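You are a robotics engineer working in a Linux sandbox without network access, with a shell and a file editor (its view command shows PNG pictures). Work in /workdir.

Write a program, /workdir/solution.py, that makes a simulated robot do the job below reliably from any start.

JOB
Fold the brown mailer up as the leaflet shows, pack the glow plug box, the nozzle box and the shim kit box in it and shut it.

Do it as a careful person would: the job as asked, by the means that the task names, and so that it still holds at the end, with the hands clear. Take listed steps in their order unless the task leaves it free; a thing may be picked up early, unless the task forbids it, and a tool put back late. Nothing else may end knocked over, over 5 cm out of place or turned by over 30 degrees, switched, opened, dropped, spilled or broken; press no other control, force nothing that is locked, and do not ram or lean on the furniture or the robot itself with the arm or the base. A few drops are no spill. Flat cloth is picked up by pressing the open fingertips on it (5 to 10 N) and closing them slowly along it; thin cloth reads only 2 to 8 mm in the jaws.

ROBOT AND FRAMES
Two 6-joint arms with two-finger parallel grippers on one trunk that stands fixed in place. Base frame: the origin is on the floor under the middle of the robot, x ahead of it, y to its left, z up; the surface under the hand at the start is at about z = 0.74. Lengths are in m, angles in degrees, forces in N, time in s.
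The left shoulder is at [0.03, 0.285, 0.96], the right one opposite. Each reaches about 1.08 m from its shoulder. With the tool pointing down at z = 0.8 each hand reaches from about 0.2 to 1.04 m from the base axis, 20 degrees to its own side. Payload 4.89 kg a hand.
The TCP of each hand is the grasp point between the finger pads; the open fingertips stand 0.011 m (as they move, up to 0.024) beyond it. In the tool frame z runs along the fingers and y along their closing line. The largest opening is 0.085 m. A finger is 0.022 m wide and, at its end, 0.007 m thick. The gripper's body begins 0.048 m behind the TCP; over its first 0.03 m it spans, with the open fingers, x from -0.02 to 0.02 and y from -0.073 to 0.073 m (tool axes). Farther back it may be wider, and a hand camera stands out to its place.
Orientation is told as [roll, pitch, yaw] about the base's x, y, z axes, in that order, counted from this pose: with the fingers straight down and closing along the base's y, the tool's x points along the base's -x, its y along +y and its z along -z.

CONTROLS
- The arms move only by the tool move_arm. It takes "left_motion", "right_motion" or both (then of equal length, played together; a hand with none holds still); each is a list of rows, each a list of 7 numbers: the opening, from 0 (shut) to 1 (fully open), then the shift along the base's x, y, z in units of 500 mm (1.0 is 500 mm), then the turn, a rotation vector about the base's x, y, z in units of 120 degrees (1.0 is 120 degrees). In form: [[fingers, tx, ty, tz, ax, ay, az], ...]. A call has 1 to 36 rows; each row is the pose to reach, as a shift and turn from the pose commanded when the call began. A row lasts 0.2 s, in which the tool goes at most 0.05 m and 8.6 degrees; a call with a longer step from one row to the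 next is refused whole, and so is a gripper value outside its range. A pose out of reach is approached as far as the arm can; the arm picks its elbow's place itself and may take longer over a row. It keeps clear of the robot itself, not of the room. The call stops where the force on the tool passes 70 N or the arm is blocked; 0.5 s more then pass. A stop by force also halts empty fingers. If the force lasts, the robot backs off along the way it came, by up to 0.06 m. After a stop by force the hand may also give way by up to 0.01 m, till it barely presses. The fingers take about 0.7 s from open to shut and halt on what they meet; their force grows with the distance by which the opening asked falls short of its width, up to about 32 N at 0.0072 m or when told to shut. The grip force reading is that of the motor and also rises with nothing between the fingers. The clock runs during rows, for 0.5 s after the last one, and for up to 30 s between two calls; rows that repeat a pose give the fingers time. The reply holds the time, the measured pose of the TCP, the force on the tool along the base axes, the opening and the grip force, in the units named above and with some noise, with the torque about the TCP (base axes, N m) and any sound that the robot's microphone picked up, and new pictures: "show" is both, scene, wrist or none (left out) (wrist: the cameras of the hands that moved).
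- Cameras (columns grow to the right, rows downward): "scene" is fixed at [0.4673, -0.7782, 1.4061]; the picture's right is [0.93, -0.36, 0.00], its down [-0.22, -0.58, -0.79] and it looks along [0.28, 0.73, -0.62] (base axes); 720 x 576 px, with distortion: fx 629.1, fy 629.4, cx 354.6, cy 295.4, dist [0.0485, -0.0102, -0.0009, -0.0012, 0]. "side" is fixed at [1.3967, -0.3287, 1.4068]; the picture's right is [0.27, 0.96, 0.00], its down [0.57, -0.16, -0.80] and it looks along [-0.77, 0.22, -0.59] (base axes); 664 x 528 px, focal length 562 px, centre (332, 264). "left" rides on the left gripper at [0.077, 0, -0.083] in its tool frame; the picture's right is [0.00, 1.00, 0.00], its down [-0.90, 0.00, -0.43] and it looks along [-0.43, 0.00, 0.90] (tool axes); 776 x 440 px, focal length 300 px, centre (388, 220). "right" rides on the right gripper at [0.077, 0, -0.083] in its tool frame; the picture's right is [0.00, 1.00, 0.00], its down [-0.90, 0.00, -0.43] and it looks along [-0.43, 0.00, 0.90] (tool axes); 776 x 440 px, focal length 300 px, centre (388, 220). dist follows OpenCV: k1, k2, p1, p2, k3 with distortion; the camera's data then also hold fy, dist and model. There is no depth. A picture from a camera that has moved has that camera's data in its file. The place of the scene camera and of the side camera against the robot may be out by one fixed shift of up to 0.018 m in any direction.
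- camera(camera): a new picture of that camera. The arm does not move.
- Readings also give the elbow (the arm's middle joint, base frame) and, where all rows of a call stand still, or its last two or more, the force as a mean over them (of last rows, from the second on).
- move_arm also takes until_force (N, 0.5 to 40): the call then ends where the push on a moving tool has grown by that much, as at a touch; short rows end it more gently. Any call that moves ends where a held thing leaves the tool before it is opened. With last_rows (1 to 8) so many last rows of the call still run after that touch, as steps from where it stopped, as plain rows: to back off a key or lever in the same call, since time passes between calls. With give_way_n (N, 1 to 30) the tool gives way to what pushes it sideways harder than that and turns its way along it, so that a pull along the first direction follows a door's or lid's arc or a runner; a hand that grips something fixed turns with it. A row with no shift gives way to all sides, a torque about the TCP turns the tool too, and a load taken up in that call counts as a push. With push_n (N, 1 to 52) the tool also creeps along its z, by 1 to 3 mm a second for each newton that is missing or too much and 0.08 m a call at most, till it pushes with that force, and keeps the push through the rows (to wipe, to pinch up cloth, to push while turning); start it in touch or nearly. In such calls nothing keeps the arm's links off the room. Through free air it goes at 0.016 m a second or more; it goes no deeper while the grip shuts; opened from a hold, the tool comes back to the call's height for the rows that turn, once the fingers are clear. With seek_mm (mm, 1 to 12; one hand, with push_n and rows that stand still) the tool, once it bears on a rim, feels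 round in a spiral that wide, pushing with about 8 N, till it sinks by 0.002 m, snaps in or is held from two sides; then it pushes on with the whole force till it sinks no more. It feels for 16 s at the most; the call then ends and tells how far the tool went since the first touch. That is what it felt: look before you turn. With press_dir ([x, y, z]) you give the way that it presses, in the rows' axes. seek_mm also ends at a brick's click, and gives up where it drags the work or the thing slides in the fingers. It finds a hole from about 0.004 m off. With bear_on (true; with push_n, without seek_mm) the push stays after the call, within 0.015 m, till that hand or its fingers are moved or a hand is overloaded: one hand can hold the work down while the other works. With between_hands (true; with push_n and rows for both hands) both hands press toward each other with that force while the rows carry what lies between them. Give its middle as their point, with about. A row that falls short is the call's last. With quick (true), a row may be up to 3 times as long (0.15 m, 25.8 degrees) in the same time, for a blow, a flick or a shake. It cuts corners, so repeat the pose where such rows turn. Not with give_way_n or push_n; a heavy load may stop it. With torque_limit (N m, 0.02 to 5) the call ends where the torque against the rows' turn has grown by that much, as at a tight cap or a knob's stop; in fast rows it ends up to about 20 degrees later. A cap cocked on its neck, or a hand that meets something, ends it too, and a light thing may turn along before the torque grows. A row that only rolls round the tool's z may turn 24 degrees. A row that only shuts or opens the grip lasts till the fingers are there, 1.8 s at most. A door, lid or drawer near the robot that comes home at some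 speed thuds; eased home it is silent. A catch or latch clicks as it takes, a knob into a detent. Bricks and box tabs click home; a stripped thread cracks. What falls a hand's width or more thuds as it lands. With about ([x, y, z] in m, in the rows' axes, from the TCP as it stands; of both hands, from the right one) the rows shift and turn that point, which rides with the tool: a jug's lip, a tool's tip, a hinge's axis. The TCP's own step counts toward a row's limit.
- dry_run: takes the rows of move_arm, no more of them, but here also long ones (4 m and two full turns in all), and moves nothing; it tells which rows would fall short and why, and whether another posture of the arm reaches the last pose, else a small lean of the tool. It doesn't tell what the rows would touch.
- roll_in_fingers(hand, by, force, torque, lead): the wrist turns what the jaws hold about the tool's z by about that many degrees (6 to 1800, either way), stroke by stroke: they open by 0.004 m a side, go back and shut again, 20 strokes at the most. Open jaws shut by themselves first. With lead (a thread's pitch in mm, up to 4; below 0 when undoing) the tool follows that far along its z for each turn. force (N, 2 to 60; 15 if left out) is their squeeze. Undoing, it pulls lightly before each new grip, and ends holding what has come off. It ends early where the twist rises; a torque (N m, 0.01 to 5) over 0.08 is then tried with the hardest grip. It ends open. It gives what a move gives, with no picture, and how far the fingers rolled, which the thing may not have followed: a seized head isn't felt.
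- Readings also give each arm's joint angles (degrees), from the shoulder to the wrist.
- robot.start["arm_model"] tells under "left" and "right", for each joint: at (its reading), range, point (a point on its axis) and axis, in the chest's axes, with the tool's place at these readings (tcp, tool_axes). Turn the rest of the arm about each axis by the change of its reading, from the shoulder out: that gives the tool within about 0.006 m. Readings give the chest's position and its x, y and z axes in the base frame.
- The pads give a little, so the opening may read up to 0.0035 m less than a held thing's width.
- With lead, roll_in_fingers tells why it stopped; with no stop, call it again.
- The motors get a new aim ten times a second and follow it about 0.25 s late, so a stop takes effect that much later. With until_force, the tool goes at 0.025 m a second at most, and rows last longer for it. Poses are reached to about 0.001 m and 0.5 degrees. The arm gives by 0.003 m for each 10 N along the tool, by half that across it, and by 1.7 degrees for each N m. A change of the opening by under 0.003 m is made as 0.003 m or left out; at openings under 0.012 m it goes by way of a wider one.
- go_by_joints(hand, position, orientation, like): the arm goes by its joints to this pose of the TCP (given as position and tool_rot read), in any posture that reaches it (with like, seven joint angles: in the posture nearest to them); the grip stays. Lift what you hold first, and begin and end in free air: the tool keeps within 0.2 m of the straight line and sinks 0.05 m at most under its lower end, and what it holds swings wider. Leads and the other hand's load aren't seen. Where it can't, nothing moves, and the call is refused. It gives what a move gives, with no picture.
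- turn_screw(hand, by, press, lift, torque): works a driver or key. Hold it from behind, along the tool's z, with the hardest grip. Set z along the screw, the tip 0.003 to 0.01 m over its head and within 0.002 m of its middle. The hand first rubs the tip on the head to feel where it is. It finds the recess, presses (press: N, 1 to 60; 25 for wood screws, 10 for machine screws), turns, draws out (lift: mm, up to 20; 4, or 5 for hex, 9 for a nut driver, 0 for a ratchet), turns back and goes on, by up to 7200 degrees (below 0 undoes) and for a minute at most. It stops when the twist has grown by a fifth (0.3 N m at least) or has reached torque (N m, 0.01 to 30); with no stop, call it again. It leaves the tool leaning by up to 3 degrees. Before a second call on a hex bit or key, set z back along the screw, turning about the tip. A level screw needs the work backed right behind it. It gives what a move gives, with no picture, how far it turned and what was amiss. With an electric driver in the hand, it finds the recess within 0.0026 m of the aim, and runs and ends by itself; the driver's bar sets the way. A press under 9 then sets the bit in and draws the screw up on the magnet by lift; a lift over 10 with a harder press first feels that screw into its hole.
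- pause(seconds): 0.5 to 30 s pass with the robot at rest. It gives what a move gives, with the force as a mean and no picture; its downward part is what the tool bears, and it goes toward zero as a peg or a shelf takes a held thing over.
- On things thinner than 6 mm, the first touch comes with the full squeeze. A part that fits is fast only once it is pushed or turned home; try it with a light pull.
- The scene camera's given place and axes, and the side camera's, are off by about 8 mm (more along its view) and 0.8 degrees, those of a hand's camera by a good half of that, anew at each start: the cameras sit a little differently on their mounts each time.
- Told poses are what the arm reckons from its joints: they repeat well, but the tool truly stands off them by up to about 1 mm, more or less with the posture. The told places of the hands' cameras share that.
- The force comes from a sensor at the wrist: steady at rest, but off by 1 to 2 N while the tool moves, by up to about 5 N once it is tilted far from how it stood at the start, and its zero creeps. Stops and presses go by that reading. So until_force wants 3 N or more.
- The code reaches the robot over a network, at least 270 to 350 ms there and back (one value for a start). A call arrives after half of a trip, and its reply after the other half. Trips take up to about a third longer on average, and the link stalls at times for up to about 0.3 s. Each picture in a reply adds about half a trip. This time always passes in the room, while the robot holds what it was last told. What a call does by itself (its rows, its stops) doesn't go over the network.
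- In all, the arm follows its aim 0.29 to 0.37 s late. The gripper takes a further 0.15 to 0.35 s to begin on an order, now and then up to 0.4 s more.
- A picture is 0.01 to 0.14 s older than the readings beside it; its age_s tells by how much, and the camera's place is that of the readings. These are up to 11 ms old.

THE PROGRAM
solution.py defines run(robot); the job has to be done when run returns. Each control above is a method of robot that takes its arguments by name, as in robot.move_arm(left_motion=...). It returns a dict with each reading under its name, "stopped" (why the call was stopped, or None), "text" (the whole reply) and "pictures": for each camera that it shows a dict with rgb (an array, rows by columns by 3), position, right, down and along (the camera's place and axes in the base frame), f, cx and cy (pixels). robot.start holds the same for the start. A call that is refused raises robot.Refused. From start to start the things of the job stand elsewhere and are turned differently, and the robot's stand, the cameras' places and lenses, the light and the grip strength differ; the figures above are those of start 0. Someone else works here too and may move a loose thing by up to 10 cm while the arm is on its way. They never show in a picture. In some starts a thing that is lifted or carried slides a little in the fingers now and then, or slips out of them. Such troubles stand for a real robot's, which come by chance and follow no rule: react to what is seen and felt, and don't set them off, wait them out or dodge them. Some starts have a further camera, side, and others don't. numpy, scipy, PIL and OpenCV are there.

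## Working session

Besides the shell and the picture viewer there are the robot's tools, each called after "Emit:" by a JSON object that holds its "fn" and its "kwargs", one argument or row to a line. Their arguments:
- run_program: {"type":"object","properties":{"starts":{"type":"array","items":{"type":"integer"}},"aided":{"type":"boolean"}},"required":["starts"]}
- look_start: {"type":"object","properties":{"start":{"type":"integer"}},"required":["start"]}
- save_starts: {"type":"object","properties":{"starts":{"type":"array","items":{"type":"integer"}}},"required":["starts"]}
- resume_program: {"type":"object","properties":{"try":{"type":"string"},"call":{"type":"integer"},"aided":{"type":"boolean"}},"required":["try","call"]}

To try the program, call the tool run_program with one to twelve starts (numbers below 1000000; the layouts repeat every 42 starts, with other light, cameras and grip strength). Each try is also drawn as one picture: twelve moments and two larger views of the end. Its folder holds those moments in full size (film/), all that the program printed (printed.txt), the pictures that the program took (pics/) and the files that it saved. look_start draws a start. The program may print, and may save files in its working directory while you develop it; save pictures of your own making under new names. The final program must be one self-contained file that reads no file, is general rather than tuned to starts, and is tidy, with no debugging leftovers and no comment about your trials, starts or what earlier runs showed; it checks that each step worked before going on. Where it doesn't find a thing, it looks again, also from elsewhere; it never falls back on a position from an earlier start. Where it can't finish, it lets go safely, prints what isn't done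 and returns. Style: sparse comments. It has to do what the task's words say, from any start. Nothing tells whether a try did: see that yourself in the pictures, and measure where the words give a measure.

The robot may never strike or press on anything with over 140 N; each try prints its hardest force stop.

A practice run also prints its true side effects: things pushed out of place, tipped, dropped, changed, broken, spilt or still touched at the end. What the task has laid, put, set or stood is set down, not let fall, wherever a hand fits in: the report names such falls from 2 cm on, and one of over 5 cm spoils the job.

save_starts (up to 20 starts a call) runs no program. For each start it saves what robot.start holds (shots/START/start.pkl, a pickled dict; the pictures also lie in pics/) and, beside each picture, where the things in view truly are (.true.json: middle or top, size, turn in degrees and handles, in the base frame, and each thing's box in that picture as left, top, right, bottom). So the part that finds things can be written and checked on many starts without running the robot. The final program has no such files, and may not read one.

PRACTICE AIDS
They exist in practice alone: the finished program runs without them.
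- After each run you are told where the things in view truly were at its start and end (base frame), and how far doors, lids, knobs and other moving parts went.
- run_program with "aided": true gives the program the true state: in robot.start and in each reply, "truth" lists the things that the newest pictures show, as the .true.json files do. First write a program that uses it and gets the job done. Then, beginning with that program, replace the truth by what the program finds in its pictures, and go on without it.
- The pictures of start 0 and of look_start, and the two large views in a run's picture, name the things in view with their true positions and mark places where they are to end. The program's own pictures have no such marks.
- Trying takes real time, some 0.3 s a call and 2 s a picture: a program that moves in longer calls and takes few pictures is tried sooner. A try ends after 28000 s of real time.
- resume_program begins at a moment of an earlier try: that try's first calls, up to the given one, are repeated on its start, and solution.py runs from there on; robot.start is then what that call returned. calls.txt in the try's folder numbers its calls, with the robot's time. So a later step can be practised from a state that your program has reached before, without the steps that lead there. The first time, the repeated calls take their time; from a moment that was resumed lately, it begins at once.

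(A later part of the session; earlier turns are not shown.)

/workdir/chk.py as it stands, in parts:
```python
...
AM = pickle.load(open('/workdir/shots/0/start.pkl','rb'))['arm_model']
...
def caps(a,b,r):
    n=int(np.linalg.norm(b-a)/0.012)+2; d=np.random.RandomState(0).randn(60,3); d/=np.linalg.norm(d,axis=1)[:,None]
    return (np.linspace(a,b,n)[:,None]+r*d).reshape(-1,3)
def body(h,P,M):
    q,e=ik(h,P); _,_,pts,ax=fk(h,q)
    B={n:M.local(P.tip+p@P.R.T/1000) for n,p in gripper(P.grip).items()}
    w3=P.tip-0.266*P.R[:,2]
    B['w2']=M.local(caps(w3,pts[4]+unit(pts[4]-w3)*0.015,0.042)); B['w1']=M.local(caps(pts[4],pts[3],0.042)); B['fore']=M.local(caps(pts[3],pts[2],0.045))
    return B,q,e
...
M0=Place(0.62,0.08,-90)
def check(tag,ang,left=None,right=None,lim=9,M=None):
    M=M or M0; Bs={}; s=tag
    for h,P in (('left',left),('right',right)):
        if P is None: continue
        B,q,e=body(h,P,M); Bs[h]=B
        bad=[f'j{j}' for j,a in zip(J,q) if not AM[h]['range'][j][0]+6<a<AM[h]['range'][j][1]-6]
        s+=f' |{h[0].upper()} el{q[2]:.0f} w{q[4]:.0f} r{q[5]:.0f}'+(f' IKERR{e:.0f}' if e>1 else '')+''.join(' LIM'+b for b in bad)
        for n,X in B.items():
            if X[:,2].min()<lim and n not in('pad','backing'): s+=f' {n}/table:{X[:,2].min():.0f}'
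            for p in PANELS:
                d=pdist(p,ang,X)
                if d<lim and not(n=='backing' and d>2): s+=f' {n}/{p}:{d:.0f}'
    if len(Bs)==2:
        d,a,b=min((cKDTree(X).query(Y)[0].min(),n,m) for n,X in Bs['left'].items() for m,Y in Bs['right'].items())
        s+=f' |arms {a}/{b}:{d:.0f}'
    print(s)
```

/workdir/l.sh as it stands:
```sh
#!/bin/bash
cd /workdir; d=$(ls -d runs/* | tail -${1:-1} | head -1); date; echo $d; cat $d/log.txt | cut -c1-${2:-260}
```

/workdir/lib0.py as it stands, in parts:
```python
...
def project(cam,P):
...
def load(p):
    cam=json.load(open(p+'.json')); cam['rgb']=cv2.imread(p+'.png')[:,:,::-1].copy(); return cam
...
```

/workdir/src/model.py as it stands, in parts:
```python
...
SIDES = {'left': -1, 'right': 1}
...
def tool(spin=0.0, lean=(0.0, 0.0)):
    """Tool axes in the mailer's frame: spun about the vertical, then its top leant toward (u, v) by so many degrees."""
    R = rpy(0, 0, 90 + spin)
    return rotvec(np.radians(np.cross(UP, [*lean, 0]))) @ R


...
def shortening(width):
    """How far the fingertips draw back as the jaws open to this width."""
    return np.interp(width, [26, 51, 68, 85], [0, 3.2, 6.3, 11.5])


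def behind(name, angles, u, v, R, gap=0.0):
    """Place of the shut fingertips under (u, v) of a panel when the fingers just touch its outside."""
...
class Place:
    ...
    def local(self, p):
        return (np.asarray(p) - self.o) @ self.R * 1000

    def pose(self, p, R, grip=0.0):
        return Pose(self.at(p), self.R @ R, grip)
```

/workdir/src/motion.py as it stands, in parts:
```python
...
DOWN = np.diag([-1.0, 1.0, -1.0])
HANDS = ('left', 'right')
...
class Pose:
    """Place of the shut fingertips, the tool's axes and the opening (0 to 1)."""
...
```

Emit:
{"fn": "resume_program", "kwargs": {
  "try": "021_start2",
  "call": 50,
  "aided": true
}}

```text
start 2: the program ran to its end; ended at 208 s after 61 calls; force stops 0; side effects: pk mailer front is still touched; picture: runs/022_start2/film.png
truly, at the start (base frame, m): brown mailer middle [0.675, -0.012, 0.741], turned -89.0 degrees; glow plug box middle [0.867, 0.306, 0.748], turned -140.0 degrees; brown mailer inside top [0.679, -0.012, 0.743], turned -89.0 degrees; nozzle box middle [0.775, -0.348, 0.748], turned -82.0 degrees; shim kit box middle [0.614, -0.314, 0.748], turned 80.0 degrees; brown mailer left front ear middle [0.581, 0.106, 0.741], turned to -0.0 degrees (shut 90.0, open 0.0); brown mailer left inner wall middle [0.67, 0.202, 0.741], turned to 0.0 degrees (shut 90.0, open 0.0); brown mailer left wall top middle [0.671, 0.163, 0.741], turned to 0.0 degrees (shut 90.0, open 0.0); brown mailer left outer wall middle [0.672, 0.123, 0.741], turned to -0.0 degrees (shut 90.0, open 0.0); brown mailer right inner wall middle [0.68, -0.226, 0.741], turned to 0.0 degrees (shut 90.0, open 0.0); brown mailer right wall top middle [0.679, -0.187, 0.741], turned to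 0.0 degrees (shut 90.0, open 0.0); brown mailer front wall middle [0.582, -0.014, 0.741], turned to -0.0 degrees (shut 90.0, open 0.0); brown mailer right outer wall middle [0.678, -0.147, 0.741], turned to -0.0 degrees (shut 90.0, open 0.0); brown mailer left back ear middle [0.764, 0.11, 0.741], turned to 0.0 degrees (shut 90.0, open 0.0); brown mailer right front ear middle [0.586, -0.134, 0.741], turned to -0.0 degrees (shut 90.0, open 0.0); brown mailer right back ear middle [0.769, -0.13, 0.741], turned to 0.0 degrees (shut 90.0, open 0.0)
truly, at the end (base frame, m): brown mailer middle [0.667, -0.014, 0.742], turned -87.0 degrees; glow plug box middle [0.867, 0.306, 0.748], turned -140.0 degrees; brown mailer inside top [0.671, -0.014, 0.743], turned -87.0 degrees; nozzle box middle [0.775, -0.348, 0.748], turned -82.0 degrees; shim kit box middle [0.614, -0.314, 0.748], turned 80.0 degrees; brown mailer front wall middle [0.61, -0.017, 0.778], turned to 89.7 degrees (shut 90.0, open 0.0); brown mailer right front ear middle [0.64, -0.111, 0.777], turned to 87.5 degrees (shut 90.0, open 0.0); brown mailer left front ear middle [0.592, 0.1, 0.777], turned to -28.4 degrees (shut 90.0, open 0.0); brown mailer right back ear middle [0.712, -0.109, 0.782], turned to 84.0 degrees (shut 90.0, open 0.0); brown mailer right outer wall middle [0.673, -0.149, 0.742], turned to 0.3 degrees (shut 90.0, open 0.0); brown mailer right lid wing middle [0.759, -0.124, 0.865], turned to 1.4 degrees (shut 90.0, open 0.0); brown mailer left outer wall middle [0.66, 0.121, 0.742], turned to 0.6 degrees (shut 90.0, open 0.0); brown mailer right wall top middle [0.675, -0.189, 0.742], turned to -0.3 degrees (shut 90.0, open 0.0); brown mailer back wall middle [0.732, -0.011, 0.777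], turned to 75.3 degrees (shut 90.0, open 0.0); brown mailer lid middle [0.755, -0.01, 0.865], turned to 0.7 degrees (shut 90.0, open 0.0); brown mailer left back ear middle [0.731, 0.109, 0.774], turned to -11.2 degrees (shut 90.0, open 0.0)
truly, parts that move: brown mailer left front ear turns from 90 (shut) to 0 (open) degrees: -0 at the start, -60 to -0 on the way, -28.4 at the end; brown mailer left inner wall turns from 90 (shut) to 0 (open) degrees: 0 at the start, 0 to 0 on the way, -0 at the end; brown mailer left wall top turns from 90 (shut) to 0 (open) degrees: 0 at the start, 0 to 0.8 on the way, 0.8 at the end; brown mailer left outer wall turns from 90 (shut) to 0 (open) degrees: -0 at the start, -0 to 2.6 on the way, 0.6 at the end; brown mailer right inner wall turns from 90 (shut) to 0 (open) degrees: 0 at the start, -3.5 to 0.6 on the way, -0.3 at the end; brown mailer right wall top turns from 90 (shut) to 0 (open) degrees: 0 at the start, -4.1 to 0.8 on the way, -0.3 at the end; brown mailer front wall turns from 90 (shut) to 0 (open) degrees: -0 at the start, -0 to 155.8 on the way, 89.7 at the end; brown mailer right outer wall turns from 90 (shut) to 0 (open) degrees: -0 at the start, -11.9 to 2.3 on the way, 0.3 at the end
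```

```bash
cd /workdir; ./l.sh 1 170
```

```text
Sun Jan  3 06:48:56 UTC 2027
runs/022_start2
   OFF [-2.5 -1.3 -5.3] t=120 R[ 715.9 -232.9  854.7] F[ 0.5 -0.1  0.2] w0.0
pinched t=132 L[-42.1 -56.5  34.9] F[-2.3 -1.5 17.2] w2.9 R[221.2  37.  115.1] F[0.4 0.8 0.3] w0.0
     || F=90 B=82 lid=1 Lfe=-28 Lbe=-12 Rbe=-12 Rwing=1 | M [0.666, -0.013, 0.742] -87 t0
right back ear bent t=142 R[61.6 32.8 21.7] F[1.3 0.  1. ] w0.0
     || F=90 B=77 lid=1 Lfe=-28 Rfe=-28 Rbe=152 Rwing=1 | M [0.667, -0.013, 0.742] -87 t0
right back ear t=148 R[187.2  22.5  62.1] F[-0.2  0.6  0.3] w0.0
     || F=90 B=76 Lfe=-28 Lbe=-12 Rfe=-28 Rbe=84 Rwing=1 | M [0.667, -0.013, 0.742] -87 t0
right front ear bent t=157 R[ 61.8 -30.3  19.7] F[0.7 1.6 0.9] w0.0
     || F=90 B=76 Lfe=-28 Lbe=-12 Rfe=158 Rbe=84 Rwing=1 | M [0.667, -0.013, 0.742] -87 t0
right front ear t=162 R[187.4 -22.7  60.2] F[0.  0.5 0.2] w0.0
     || F=90 B=76 Lfe=-28 Lbe=-12 Rfe=88 Rbe=84 Rwing=1 | M [0.667, -0.013, 0.742] -87 t0
   OFF [-3.4 30.1 42.3] t=165 R[ 663.2 -262.3  796.3] F[ 0.6 -0.5  0.5] w0.0 STOP:row 4 (right hand): the arm was blocked (forearm on somethi the right forearm leant on s
   OFF [-0.   0.1  5.3] t=166 L[608.2  28.3 796.1] F[ 0.5  0.4 -0.7] w2.9 stops so far: 1
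under t=168 L[-45.2 -56.8  55.3] F[ 0.2 -0.8 -1.2] w3.2 R[238.3 -15.5   9.4] F[0.8 1.4 3.6] w0.0 stops so far: 1
     || F=89 B=76 lid=1 Lfe=-28 Lbe=-11 Ltop=1 Rfe=88 Rout=-12 Rtop=-4 Rin=-4 | M [0.666, -0.013, 0.765] -87 t5
down t=173 L[-41.1 -56.6  34.8] F[ 0.3  0.5 14.8] w2.9 R[238.1 -15.5   8.7] F[0.4 0.6 0.7] w0.0 stops so far: 1
     || F=90 B=75 lid=1 Lfe=-28 Lbe=-11 Lout=1 Ltop=1 Rfe=88 | M [0.667, -0.014, 0.742] -87 t0
outer t=179 L[-41.2 -56.6  34.8] F[ 0.2  0.4 14.4] w2.9 R[ 92.1 -12.4 146.3] F[0.5 0.5 0.4] w0.0 stops so far: 1
     || F=90 B=75 lid=1 flap=1 Lfe=-28 Lbe=-11 Lout=1 Ltop=1 Rfe=88 Rbe=84 Rwing=1 | M [0.667, -0.014, 0.742] -87 t0
top45 t=182 L[-41.1 -56.6  34.7] F[-0.1  0.3 14.4] w2.9 R[ 71.8 -12.1 118.5] F[0.1 0.4 0.4] w25.9 stops so far: 1
     || F=90 B=75 lid=1 Lfe=-28 Lbe=-11 Lout=1 Ltop=1 Rfe=88 Rbe=84 Rwing=1 | M [0.667, -0.014, 0.742] -87 t0
top90 t=185 L[-41.1 -56.6  34.7] F[-0.5  0.4 14.6] w2.9 R[ 71.4 -12.1  74.7] F[-0.1 -0.1 -0.1] w52.5 stops so far: 1
     || F=90 B=75 lid=1 Lfe=-28 Lbe=-11 Lout=1 Rfe=88 Rbe=84 Rwing=1 | M [0.667, -0.014, 0.742] -87 t0
inner20 t=189 L[-41.1 -56.6  34.7] F[-1.   0.5 14.1] w2.9 R[ 74.1 -11.6  56.7] F[0.2 0.1 0.4] w52.5 stops so far: 1
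     || F=90 B=75 lid=1 Lfe=-28 Lbe=-11 Lout=1 Rfe=88 Rbe=84 Rwing=1 | M [0.667, -0.014, 0.742] -87 t0
inner40 t=192 L[-41.1 -56.6  34.7] F[-0.7  0.4 14.4] w2.9 R[ 78.6 -11.9  43.8] F[-0.2  0.   0.2] w46.1 stops so far: 1
     || F=90 B=75 lid=1 Lfe=-28 Lout=1 Rfe=88 Rbe=84 Rwing=1 | M [0.667, -0.014, 0.742] -87 t0
inner60 t=195 L[-41.1 -56.6  34.7] F[-0.8  0.3 14.4] w2.9 R[ 83.9 -12.6  35.4] F[-0.1  0.   0.2] w33.9 stops so far: 1
     || F=90 B=75 lid=1 Lfe=-28 Lout=1 Rfe=88 Rbe=84 Rwing=1 | M [0.667, -0.014, 0.742] -87 t0
inner80 t=198 L[-41.1 -56.6  34.7] F[-0.6  0.5 14.3] w2.9 R[ 92.  -11.6  29.4] F[-0.4 -0.3  0. ] w18.2 stops so far: 1
     || F=90 B=75 Lfe=-28 Lbe=-11 Lout=1 Rfe=88 Rbe=84 Rwing=1 | M [0.667, -0.014, 0.742] -87 t0
squeezed t=203 L[-41.1 -56.6  34.7] F[-0.8  0.2 14.1] w2.9 R[ 94.8 -11.4  17.7] F[-2.4 -0.2  0. ] w3.2 stops so far: 1
     || F=90 B=75 Lfe=-28 Lbe=-11 Lout=1 Rfe=90 Rbe=84 Rwing=1 | M [0.667, -0.014, 0.742] -87 t0
rolled t=207 L[-41.1 -56.6  34.7] F[-1.4 -0.  14.8] w2.9 R[ 95.3 -20.2  76.4] F[ 0.1 -0.  -0.6] w42.9 stops so far: 1
     || F=90 B=75 lid=1 Lfe=-28 Lbe=-11 Lout=1 Rfe=88 Rbe=84 Rwing=1 | M [0.667, -0.014, 0.742] -87 t0
```

```bash
cd /workdir; ls runs/022_start2/pics | tr '\n' ' ' | cut -c1-700; grep -n -i "block\|leant" runs/022_start2/*.txt | cut -c1-300 | head; python3 - <<'E'
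from PIL import Image
import glob
f=sorted(glob.glob('/workdir/runs/022_start2/pics/*_scene.png'))
g=sorted(glob.glob('/workdir/runs/022_start2/pics/*_side.png'))
print(f[-11:],g[-11:])
ims=[Image.open(x).resize((600,480)) for x in (f[-12],g[-12],f[-11],g[-11])]
o=Image.new('RGB',(1200,960))
for i,m in enumerate(ims): o.paste(m,(600*(i%2),480*(i//2)))
o.save('/workdir/pics/a.png')
E
```

```text
077_scene.json 077_scene.png 078_side.json 078_side.png 082_scene.json 082_scene.png 083_side.json 083_side.png 086_scene.json 086_scene.png 087_side.json 087_side.png 091_scene.json 091_scene.png 092_side.json 092_side.png 095_scene.json 095_scene.png 096_side.json 096_side.png 100_scene.json 100_scene.png 101_side.json 101_side.png 104_scene.json 104_scene.png 105_side.json 105_side.png 107_scene.json 107_scene.png 108_side.json 108_side.png 110_scene.json 110_scene.png 111_side.json 111_side.png 113_scene.json 113_scene.png 114_side.json 114_side.png 116_scene.json 116_scene.png 117_side.json 117_side.png 119_scene.json 119_scene.png 120_side.json 120_side.png 122_scene.json 122_scene.png
runs/022_start2/log.txt:12:   OFF [-3.4 30.1 42.3] t=165 R[ 663.2 -262.3  796.3] F[ 0.6 -0.5  0.5] w0.0 STOP:row 4 (right hand): the arm was blocked (forearm on somethi the right forearm leant on something, up to 32 N / stops so far: 1
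['/workdir/runs/022_start2/pics/100_scene.png', '/workdir/runs/022_start2/pics/104_scene.png', '/workdir/runs/022_start2/pics/107_scene.png', '/workdir/runs/022_start2/pics/110_scene.png', '/workdir/runs/022_start2/pics/113_scene.png', '/workdir/runs/022_start2/pics/116_scene.png', '/workdir/runs/022_start2/pics/119_scene.png', '/workdir/runs/022_start2/pics/122_scene.png', '/workdir/runs/022_start2/pics/125_scene.png', '/workdir/runs/022_start2/pics/129_scene.png', '/workdir/runs/022_start2/pics/132_scene.png'] ['/workdir/runs/022_start2/pics/101_side.png', '/workdir/runs/022_start2/pics/105_side.png', '/workdir/runs/022_start2/pics/108_side.png', '/workdir/runs/022_start2/pics/111_side.png', '/workdir/runs/022_start2/pics/114_side.png', '/workdir/runs/022_start2/pics/117_side.png', '/workdir/runs/022_start2/pics/120_side.png', '/workdir/runs/022_start2/pics/123_side.png', '/workdir/runs/022_start2/pics/126_side.png', '/workdir/runs/022_start2/pics/130_side.png', '/workdir/runs/022_start2/pics/133_side.png']
```

View /workdir/pics/a.png

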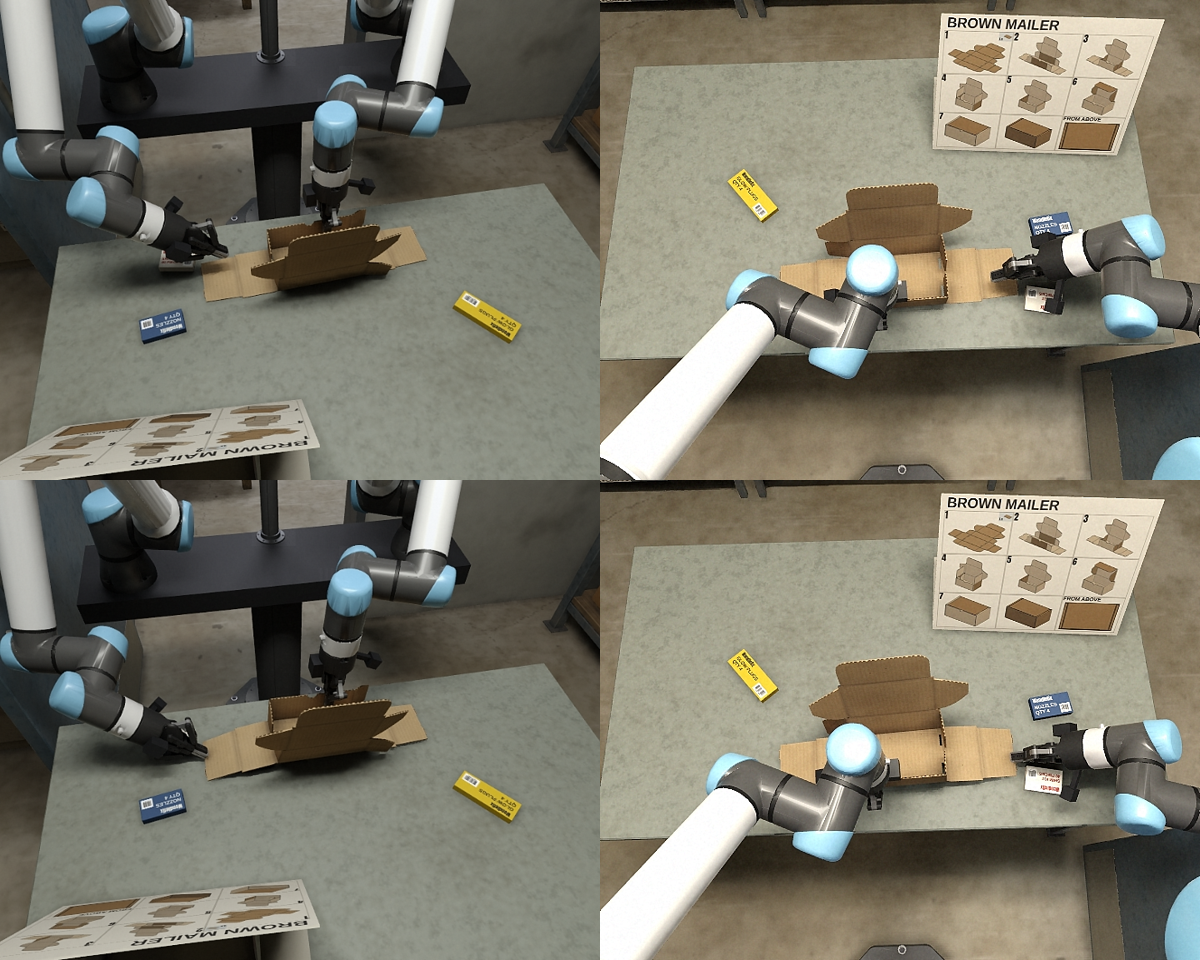

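```bash
cd /workdir
python3 - <<'E'
from PIL import Image, ImageDraw
o=Image.new('RGB',(1440,1152))
for i,s in enumerate(range(0,32,2)):
    m=Image.open(f'/workdir/shots/{s}/pics/000_scene.png').resize((360,288)); ImageDraw.Draw(m).text((4,4),str(s),fill=(255,255,0))
    o.paste(m,(360*(i%4),288*(i//4)))
o.save('/workdir/pics/a.png')
E
python3 - <<'E'
s=open('/workdir/chk.py').read()
s=s.replace("B['fore']=M.local(caps(pts[3],pts[2],0.045))","B['fore']=M.local(caps(pts[3],pts[2],0.045)); B['_p']=pts")
s=s.replace("B,q,e=body(h,P,M); Bs[h]=B","B,q,e=body(h,P,M); pts=B.pop('_p'); Bs[h]=B")
s=s.replace("+''.join(' LIM'","+' w1(%.2f,%.2f,%.2f) el(%.2f,%.2f)'%(*pts[3],*pts[2][:2])+''.join(' LIM'")
open('/workdir/chk.py','w').write(s)
E
cat > t2.py <<'E'
from chk import *
M=Place(0.667,-0.014,-87)
for u in (187,238,248,278): check('u%d'%u,{},None,M.pose((u,-15,54),tool(0,(45,-8))),M=M)
M=M0
check('flap',{},M.pose((-118,276,23),tool(90,(-62,0))))
check('left ear',{},M.pose((-190,90,60),tool(0,(-45,0))))
check('start',{},Pose((0.598,0.164,1.015),DOWN),Pose((0.526,-0.195,1.045),DOWN))
for h in HANDS: print(np.round(AM[h]['point'],3).tolist())
E
python3 t2.py
```

```text
u187 |R el111 w44 r-15 w1(0.52,-0.50,0.99) el(0.30,-0.46)
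u238 |R el110 w45 r-22 w1(0.51,-0.54,0.99) el(0.29,-0.48)
u248 |R el110 w45 r-23 w1(0.51,-0.55,1.00) el(0.29,-0.48)
u278 |R el109 w46 r-27 w1(0.51,-0.57,1.00) el(0.29,-0.49)
flap |L el53 w30 r69 w1(0.78,0.54,0.92) el(0.45,0.48)
left ear |L el97 w47 r-21 w1(0.58,0.56,1.01) el(0.32,0.48)
start |L el90 w90 r12 w1(0.53,0.31,1.28) el(0.16,0.39) |R el99 w90 r11 w1(0.45,-0.34,1.31) el(0.07,-0.41) |arms link/link:240
[[0.06, 0.42, 0.0], [0.03, 0.285, 0.0], [0.03, 0.285, 0.0], [0.156, 0.392, 0.413], [0.528, 0.31, 0.321], [0.5, 0.186, 0.321], [0.598, 0.164, 0.221]]
[[0.06, -0.42, 0.0], [0.034, -0.284, 0.0], [0.034, -0.284, 0.0], [0.073, -0.41, 0.425], [0.451, -0.338, 0.351], [0.427, -0.214, 0.351], [0.526, -0.195, 0.251]]
```

View /workdir/pics/a.png

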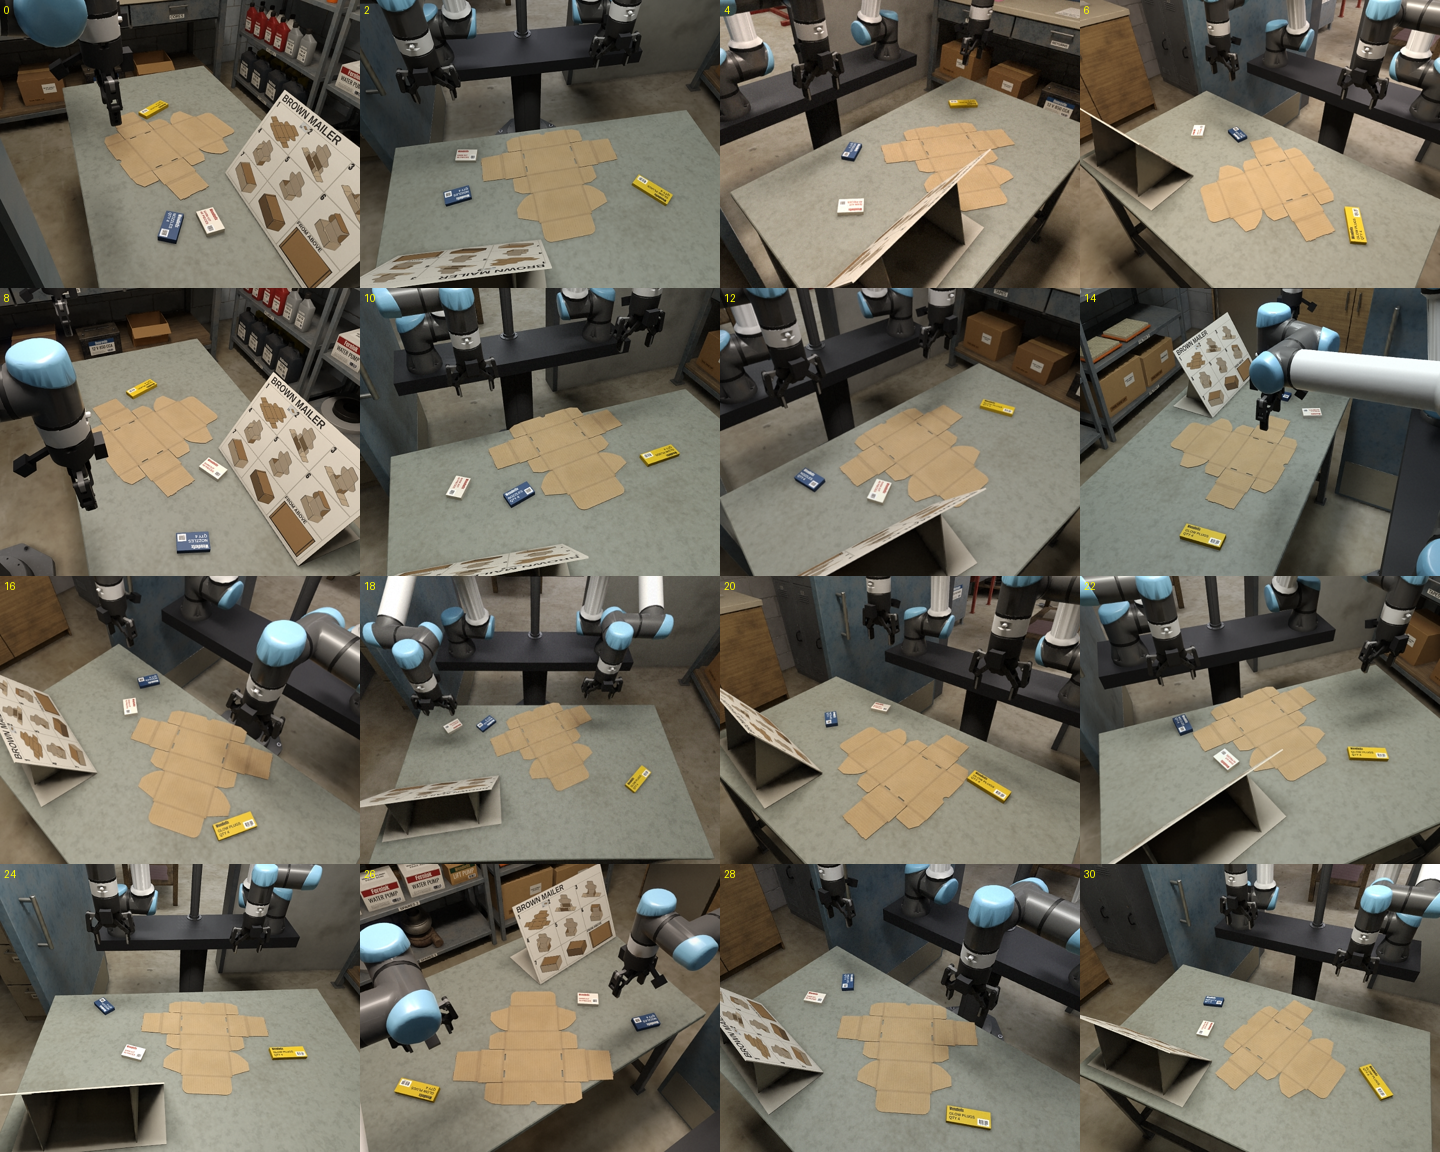

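```bash
cd /workdir; cat lib0.py; python3 - <<'E'
from PIL import Image, ImageDraw
import sys; sys.path.insert(0,'/workdir')
from lib0 import *
import pickle, numpy as np, cv2
ims=[]
for s,c in ((2,'side'),(26,'scene'),(14,'scene'),(24,'scene')):
    st=pickle.load(open(f'/workdir/shots/{s}/start.pkl','rb')); cam=st['pictures'][c]
    im=cv2.resize(cam['rgb'].copy(),None,fx=1,fy=1)
    for y in (-0.5,-0.6,-0.7):
        P=np.array([[x,y,0] for x in np.arange(-0.2,0.71,0.1)]); p=project(cam,P)
        for q,Q in zip(p,P):
            if np.all(np.abs(q)<2000):
                cv2.circle(im,tuple(int(v) for v in q),2,(255,255,0),-1)
                if y==-0.5: cv2.putText(im,'%.1f'%Q[0],(int(q[0])-28,int(q[1])),0,0.35,(255,255,0))
    ims.append(cv2.resize(im,(700,560)))
cv2.imwrite('/workdir/pics/a.png',np.vstack([np.hstack(ims[:2]),np.hstack(ims[2:])])[...,::-1])
E
```

```text
import numpy as np, cv2, json
def project(cam,P):
    P=np.asarray(P,float)
    d=P-np.array(cam['position'])
    x=d@np.array(cam['right']);y=d@np.array(cam['down']);z=d@np.array(cam['along'])
    x=x/z;y=y/z
    if 'dist' in cam and cam['dist'] is not None:
        k1,k2,p1,p2,k3=cam['dist'];r2=x*x+y*y
        s=1+k1*r2+k2*r2*r2+k3*r2**3
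        x,y=x*s+2*p1*x*y+p2*(r2+2*x*x),y*s+p1*(r2+2*y*y)+2*p2*x*y
    return np.stack([cam['f']*x+cam['cx'],cam.get('fy',cam['f'])*y+cam['cy']],-1)
def load(p):
    cam=json.load(open(p+'.json')); cam['rgb']=cv2.imread(p+'.png')[:,:,::-1].copy(); return cam
def rect(cam,c,yaw,ur,vr,res,z=0.743):
    a=np.radians(yaw);U=np.array([np.cos(a),np.sin(a)]);V=np.array([-np.sin(a),np.cos(a)])
    u=np.arange(ur[0],ur[1],res);v=np.arange(vr[1],vr[0],-res)
    uu,vv=np.meshgrid(u,v)
    P=np.concatenate([np.array(c)+uu[...,None]*U+vv[...,None]*V,np.full(uu.shape+(1,),z)],-1)
    q=project(cam,P).astype(np.float32)
    return cv2.remap(cam['rgb'],q[...,0],q[...,1],cv2.INTER_CUBIC)
```

View /workdir/pics/a.png

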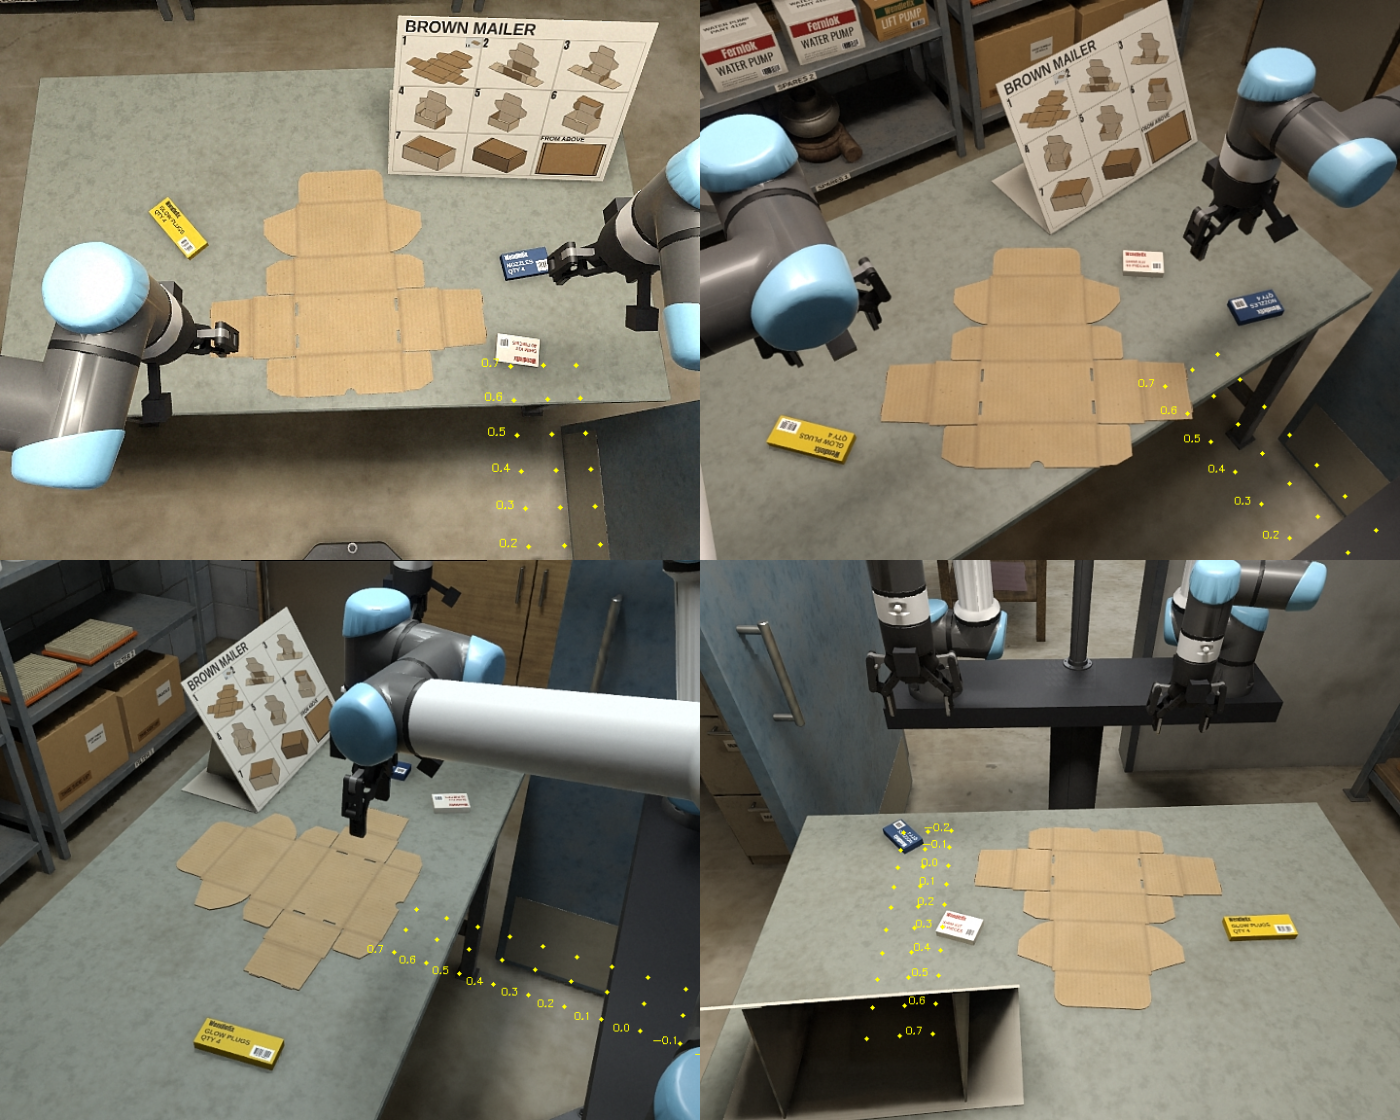

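```bash
cd /workdir
cat > t2.py <<'E'
from chk import *
M=Place(0.62,0.12,-90)
for side,other in (('right','left'),('left','right')):
  s=SIDES[side]
  H=M.pose((-42*s,-56.5,35),tool(-90*s),0.03)
  base={'front':90,'back':86,**{'%s %s ear'%(a,b):88 for a in SIDES for b in ('front','back')}}
  for a in (12,30,50,70,90):
    ang={**base,side+' outer':a}
    R=tool(0,(s*np.interp(a,[12,50,90],[20,30,25]),np.interp(a,[30,90],[-42,-10])))
    check(side+' %d'%a,ang,lim=7,M=M,**{other:H,side:M.pose(behind(side+' inner',ang,s*232,np.interp(a,[30,90],[-38,-15]),R),R)})
  for t in (30,60,90):
    ang={**base,side+' outer':90,side+' top':t}; w=52*t/90
    R=tool(0,(s*25*(1-t/90),-10))
    tip=behind(side+' inner',ang,s*np.interp(t,[0,90],[232,224]),-15,R)
    check(side+' top%d'%t,ang,lim=7,M=M,**{other:H,side:M.pose(tip+s*w/2*R[:,1]*np.sign(R[0,1])+shortening(w)*R[:,2],R,w/85)})
  ang={**base,side+' outer':90,side+' top':90,side+' inner':90}
  check('squeeze',ang,lim=7,M=M,**{other:H,side:M.pose((s*95,-15,18),tool(0,(0,-10)),0.12)})
E
python3 t2.py | sed 's/pad\/front:-0 link\/front:3//; s/ el([^)]*)//g'; grep -n "" runs/022_start2/calls.txt | sed -n '68,76p'
```

```text
right 12 |L el112 w90 r-77 w1(0.50,0.31,1.04)  |R el131 w81 r17 w1(0.37,-0.34,0.85) pad/right inner:1 link/right inner:3 cam/table:2 |arms conn/link:200
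right 30 |L el112 w90 r-77 w1(0.50,0.31,1.04)  |R el133 w76 r18 w1(0.37,-0.35,0.89) pad/right inner:4 backing/right inner:1 |arms conn/link:192
right 50 |L el112 w90 r-77 w1(0.50,0.31,1.04)  |R el129 w68 r19 w1(0.41,-0.34,0.96) pad/right inner:6 backing/right inner:-1 |arms conn/link:168
right 70 |L el112 w90 r-77 w1(0.50,0.31,1.04)  |R el118 w70 r21 w1(0.46,-0.30,1.03) pad/right inner:5 backing/right inner:-0 |arms conn/link:127
right 90 |L el112 w90 r-77 w1(0.50,0.31,1.04)  |R el105 w70 r23 w1(0.51,-0.25,1.08) pad/right inner:3 backing/right inner:-0 |arms conn/link:83
right top30 |L el112 w90 r-77 w1(0.50,0.31,1.04)  |R el99 w79 r27 w1(0.53,-0.19,1.09) pad/right inner:-0 backing/right inner:0 |arms conn/link:41
right top60 |L el112 w90 r-77 w1(0.50,0.31,1.04)  |R el93 w88 r29 w1(0.54,-0.15,1.08) pad/right inner:-0 |arms conn/link:7
right top90 |L el112 w90 r-77 w1(0.50,0.31,1.04)  |R el89 w95 r31 w1(0.54,-0.11,1.06) pad/right front ear:5 pad/right outer:0 pad/right top:0 pad/right inner:0 |arms conn/link:1
squeeze |L el112 w90 r-77 w1(0.50,0.31,1.04)  |R el94 w95 r30 w1(0.54,-0.13,1.00) pad/right front ear:2 pad/right outer:0 pad/right inner:0 link/right front ear:4 link/right outer:2 link/right top:2 link/right inner:2 |arms conn/base:36
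left 12 |L el144 w56 r-15 w1(0.28,0.52,0.87) pad/left inner:1 link/left inner:3 cam/table:2 |R el85 w90 r-56 w1(0.55,-0.08,1.04)  |arms link/conn:200
left 30 |L el146 w51 r-16 w1(0.28,0.52,0.91) pad/left inner:4 backing/left inner:1 |R el85 w90 r-56 w1(0.55,-0.08,1.04)  |arms link/conn:192
left 50 |L el140 w51 r-16 w1(0.32,0.52,0.99) pad/left inner:6 backing/left inner:-1 |R el85 w90 r-56 w1(0.55,-0.08,1.04)  |arms link/conn:168
left 70 |L el130 w59 r-10 w1(0.38,0.50,1.06) pad/left inner:5 backing/left inner:-0 |R el85 w90 r-56 w1(0.55,-0.08,1.04)  |arms link/conn:127
left 90 |L el119 w64 r-5 w1(0.45,0.46,1.10) pad/left inner:3 backing/left inner:-0 |R el85 w90 r-56 w1(0.55,-0.08,1.04)  |arms link/conn:83
left top30 |L el117 w74 r2 w1(0.46,0.41,1.10) pad/left inner:-0 backing/left inner:0 |R el85 w90 r-56 w1(0.55,-0.08,1.04)  |arms link/conn:41
left top60 |L el115 w83 r7 w1(0.48,0.37,1.08) pad/left inner:-0 |R el85 w90 r-56 w1(0.55,-0.08,1.04)  |arms link/conn:7
left top90 |L el114 w92 r10 w1(0.49,0.33,1.06) pad/left front ear:5 pad/left outer:0 pad/left top:0 pad/left inner:0 |R el85 w90 r-56 w1(0.55,-0.08,1.04)  |arms link/conn:1
squeeze |L el117 w91 r8 w1(0.48,0.35,1.00) pad/left front ear:2 pad/left outer:0 pad/left inner:0 link/left front ear:4 link/left outer:2 link/left top:2 link/left inner:2 |R el85 w90 r-56 w1(0.55,-0.08,1.04)  |arms base/conn:36
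68:68 157.3 s move_arm
69:69 157.6 s camera
70:70 158.0 s camera
71:71 160.9 s move_arm
72:72 162.4 s move_arm
73:73 162.7 s camera
74:74 163.1 s camera
75:75 164.8 s move_arm
76:76 166.3 s move_arm
```

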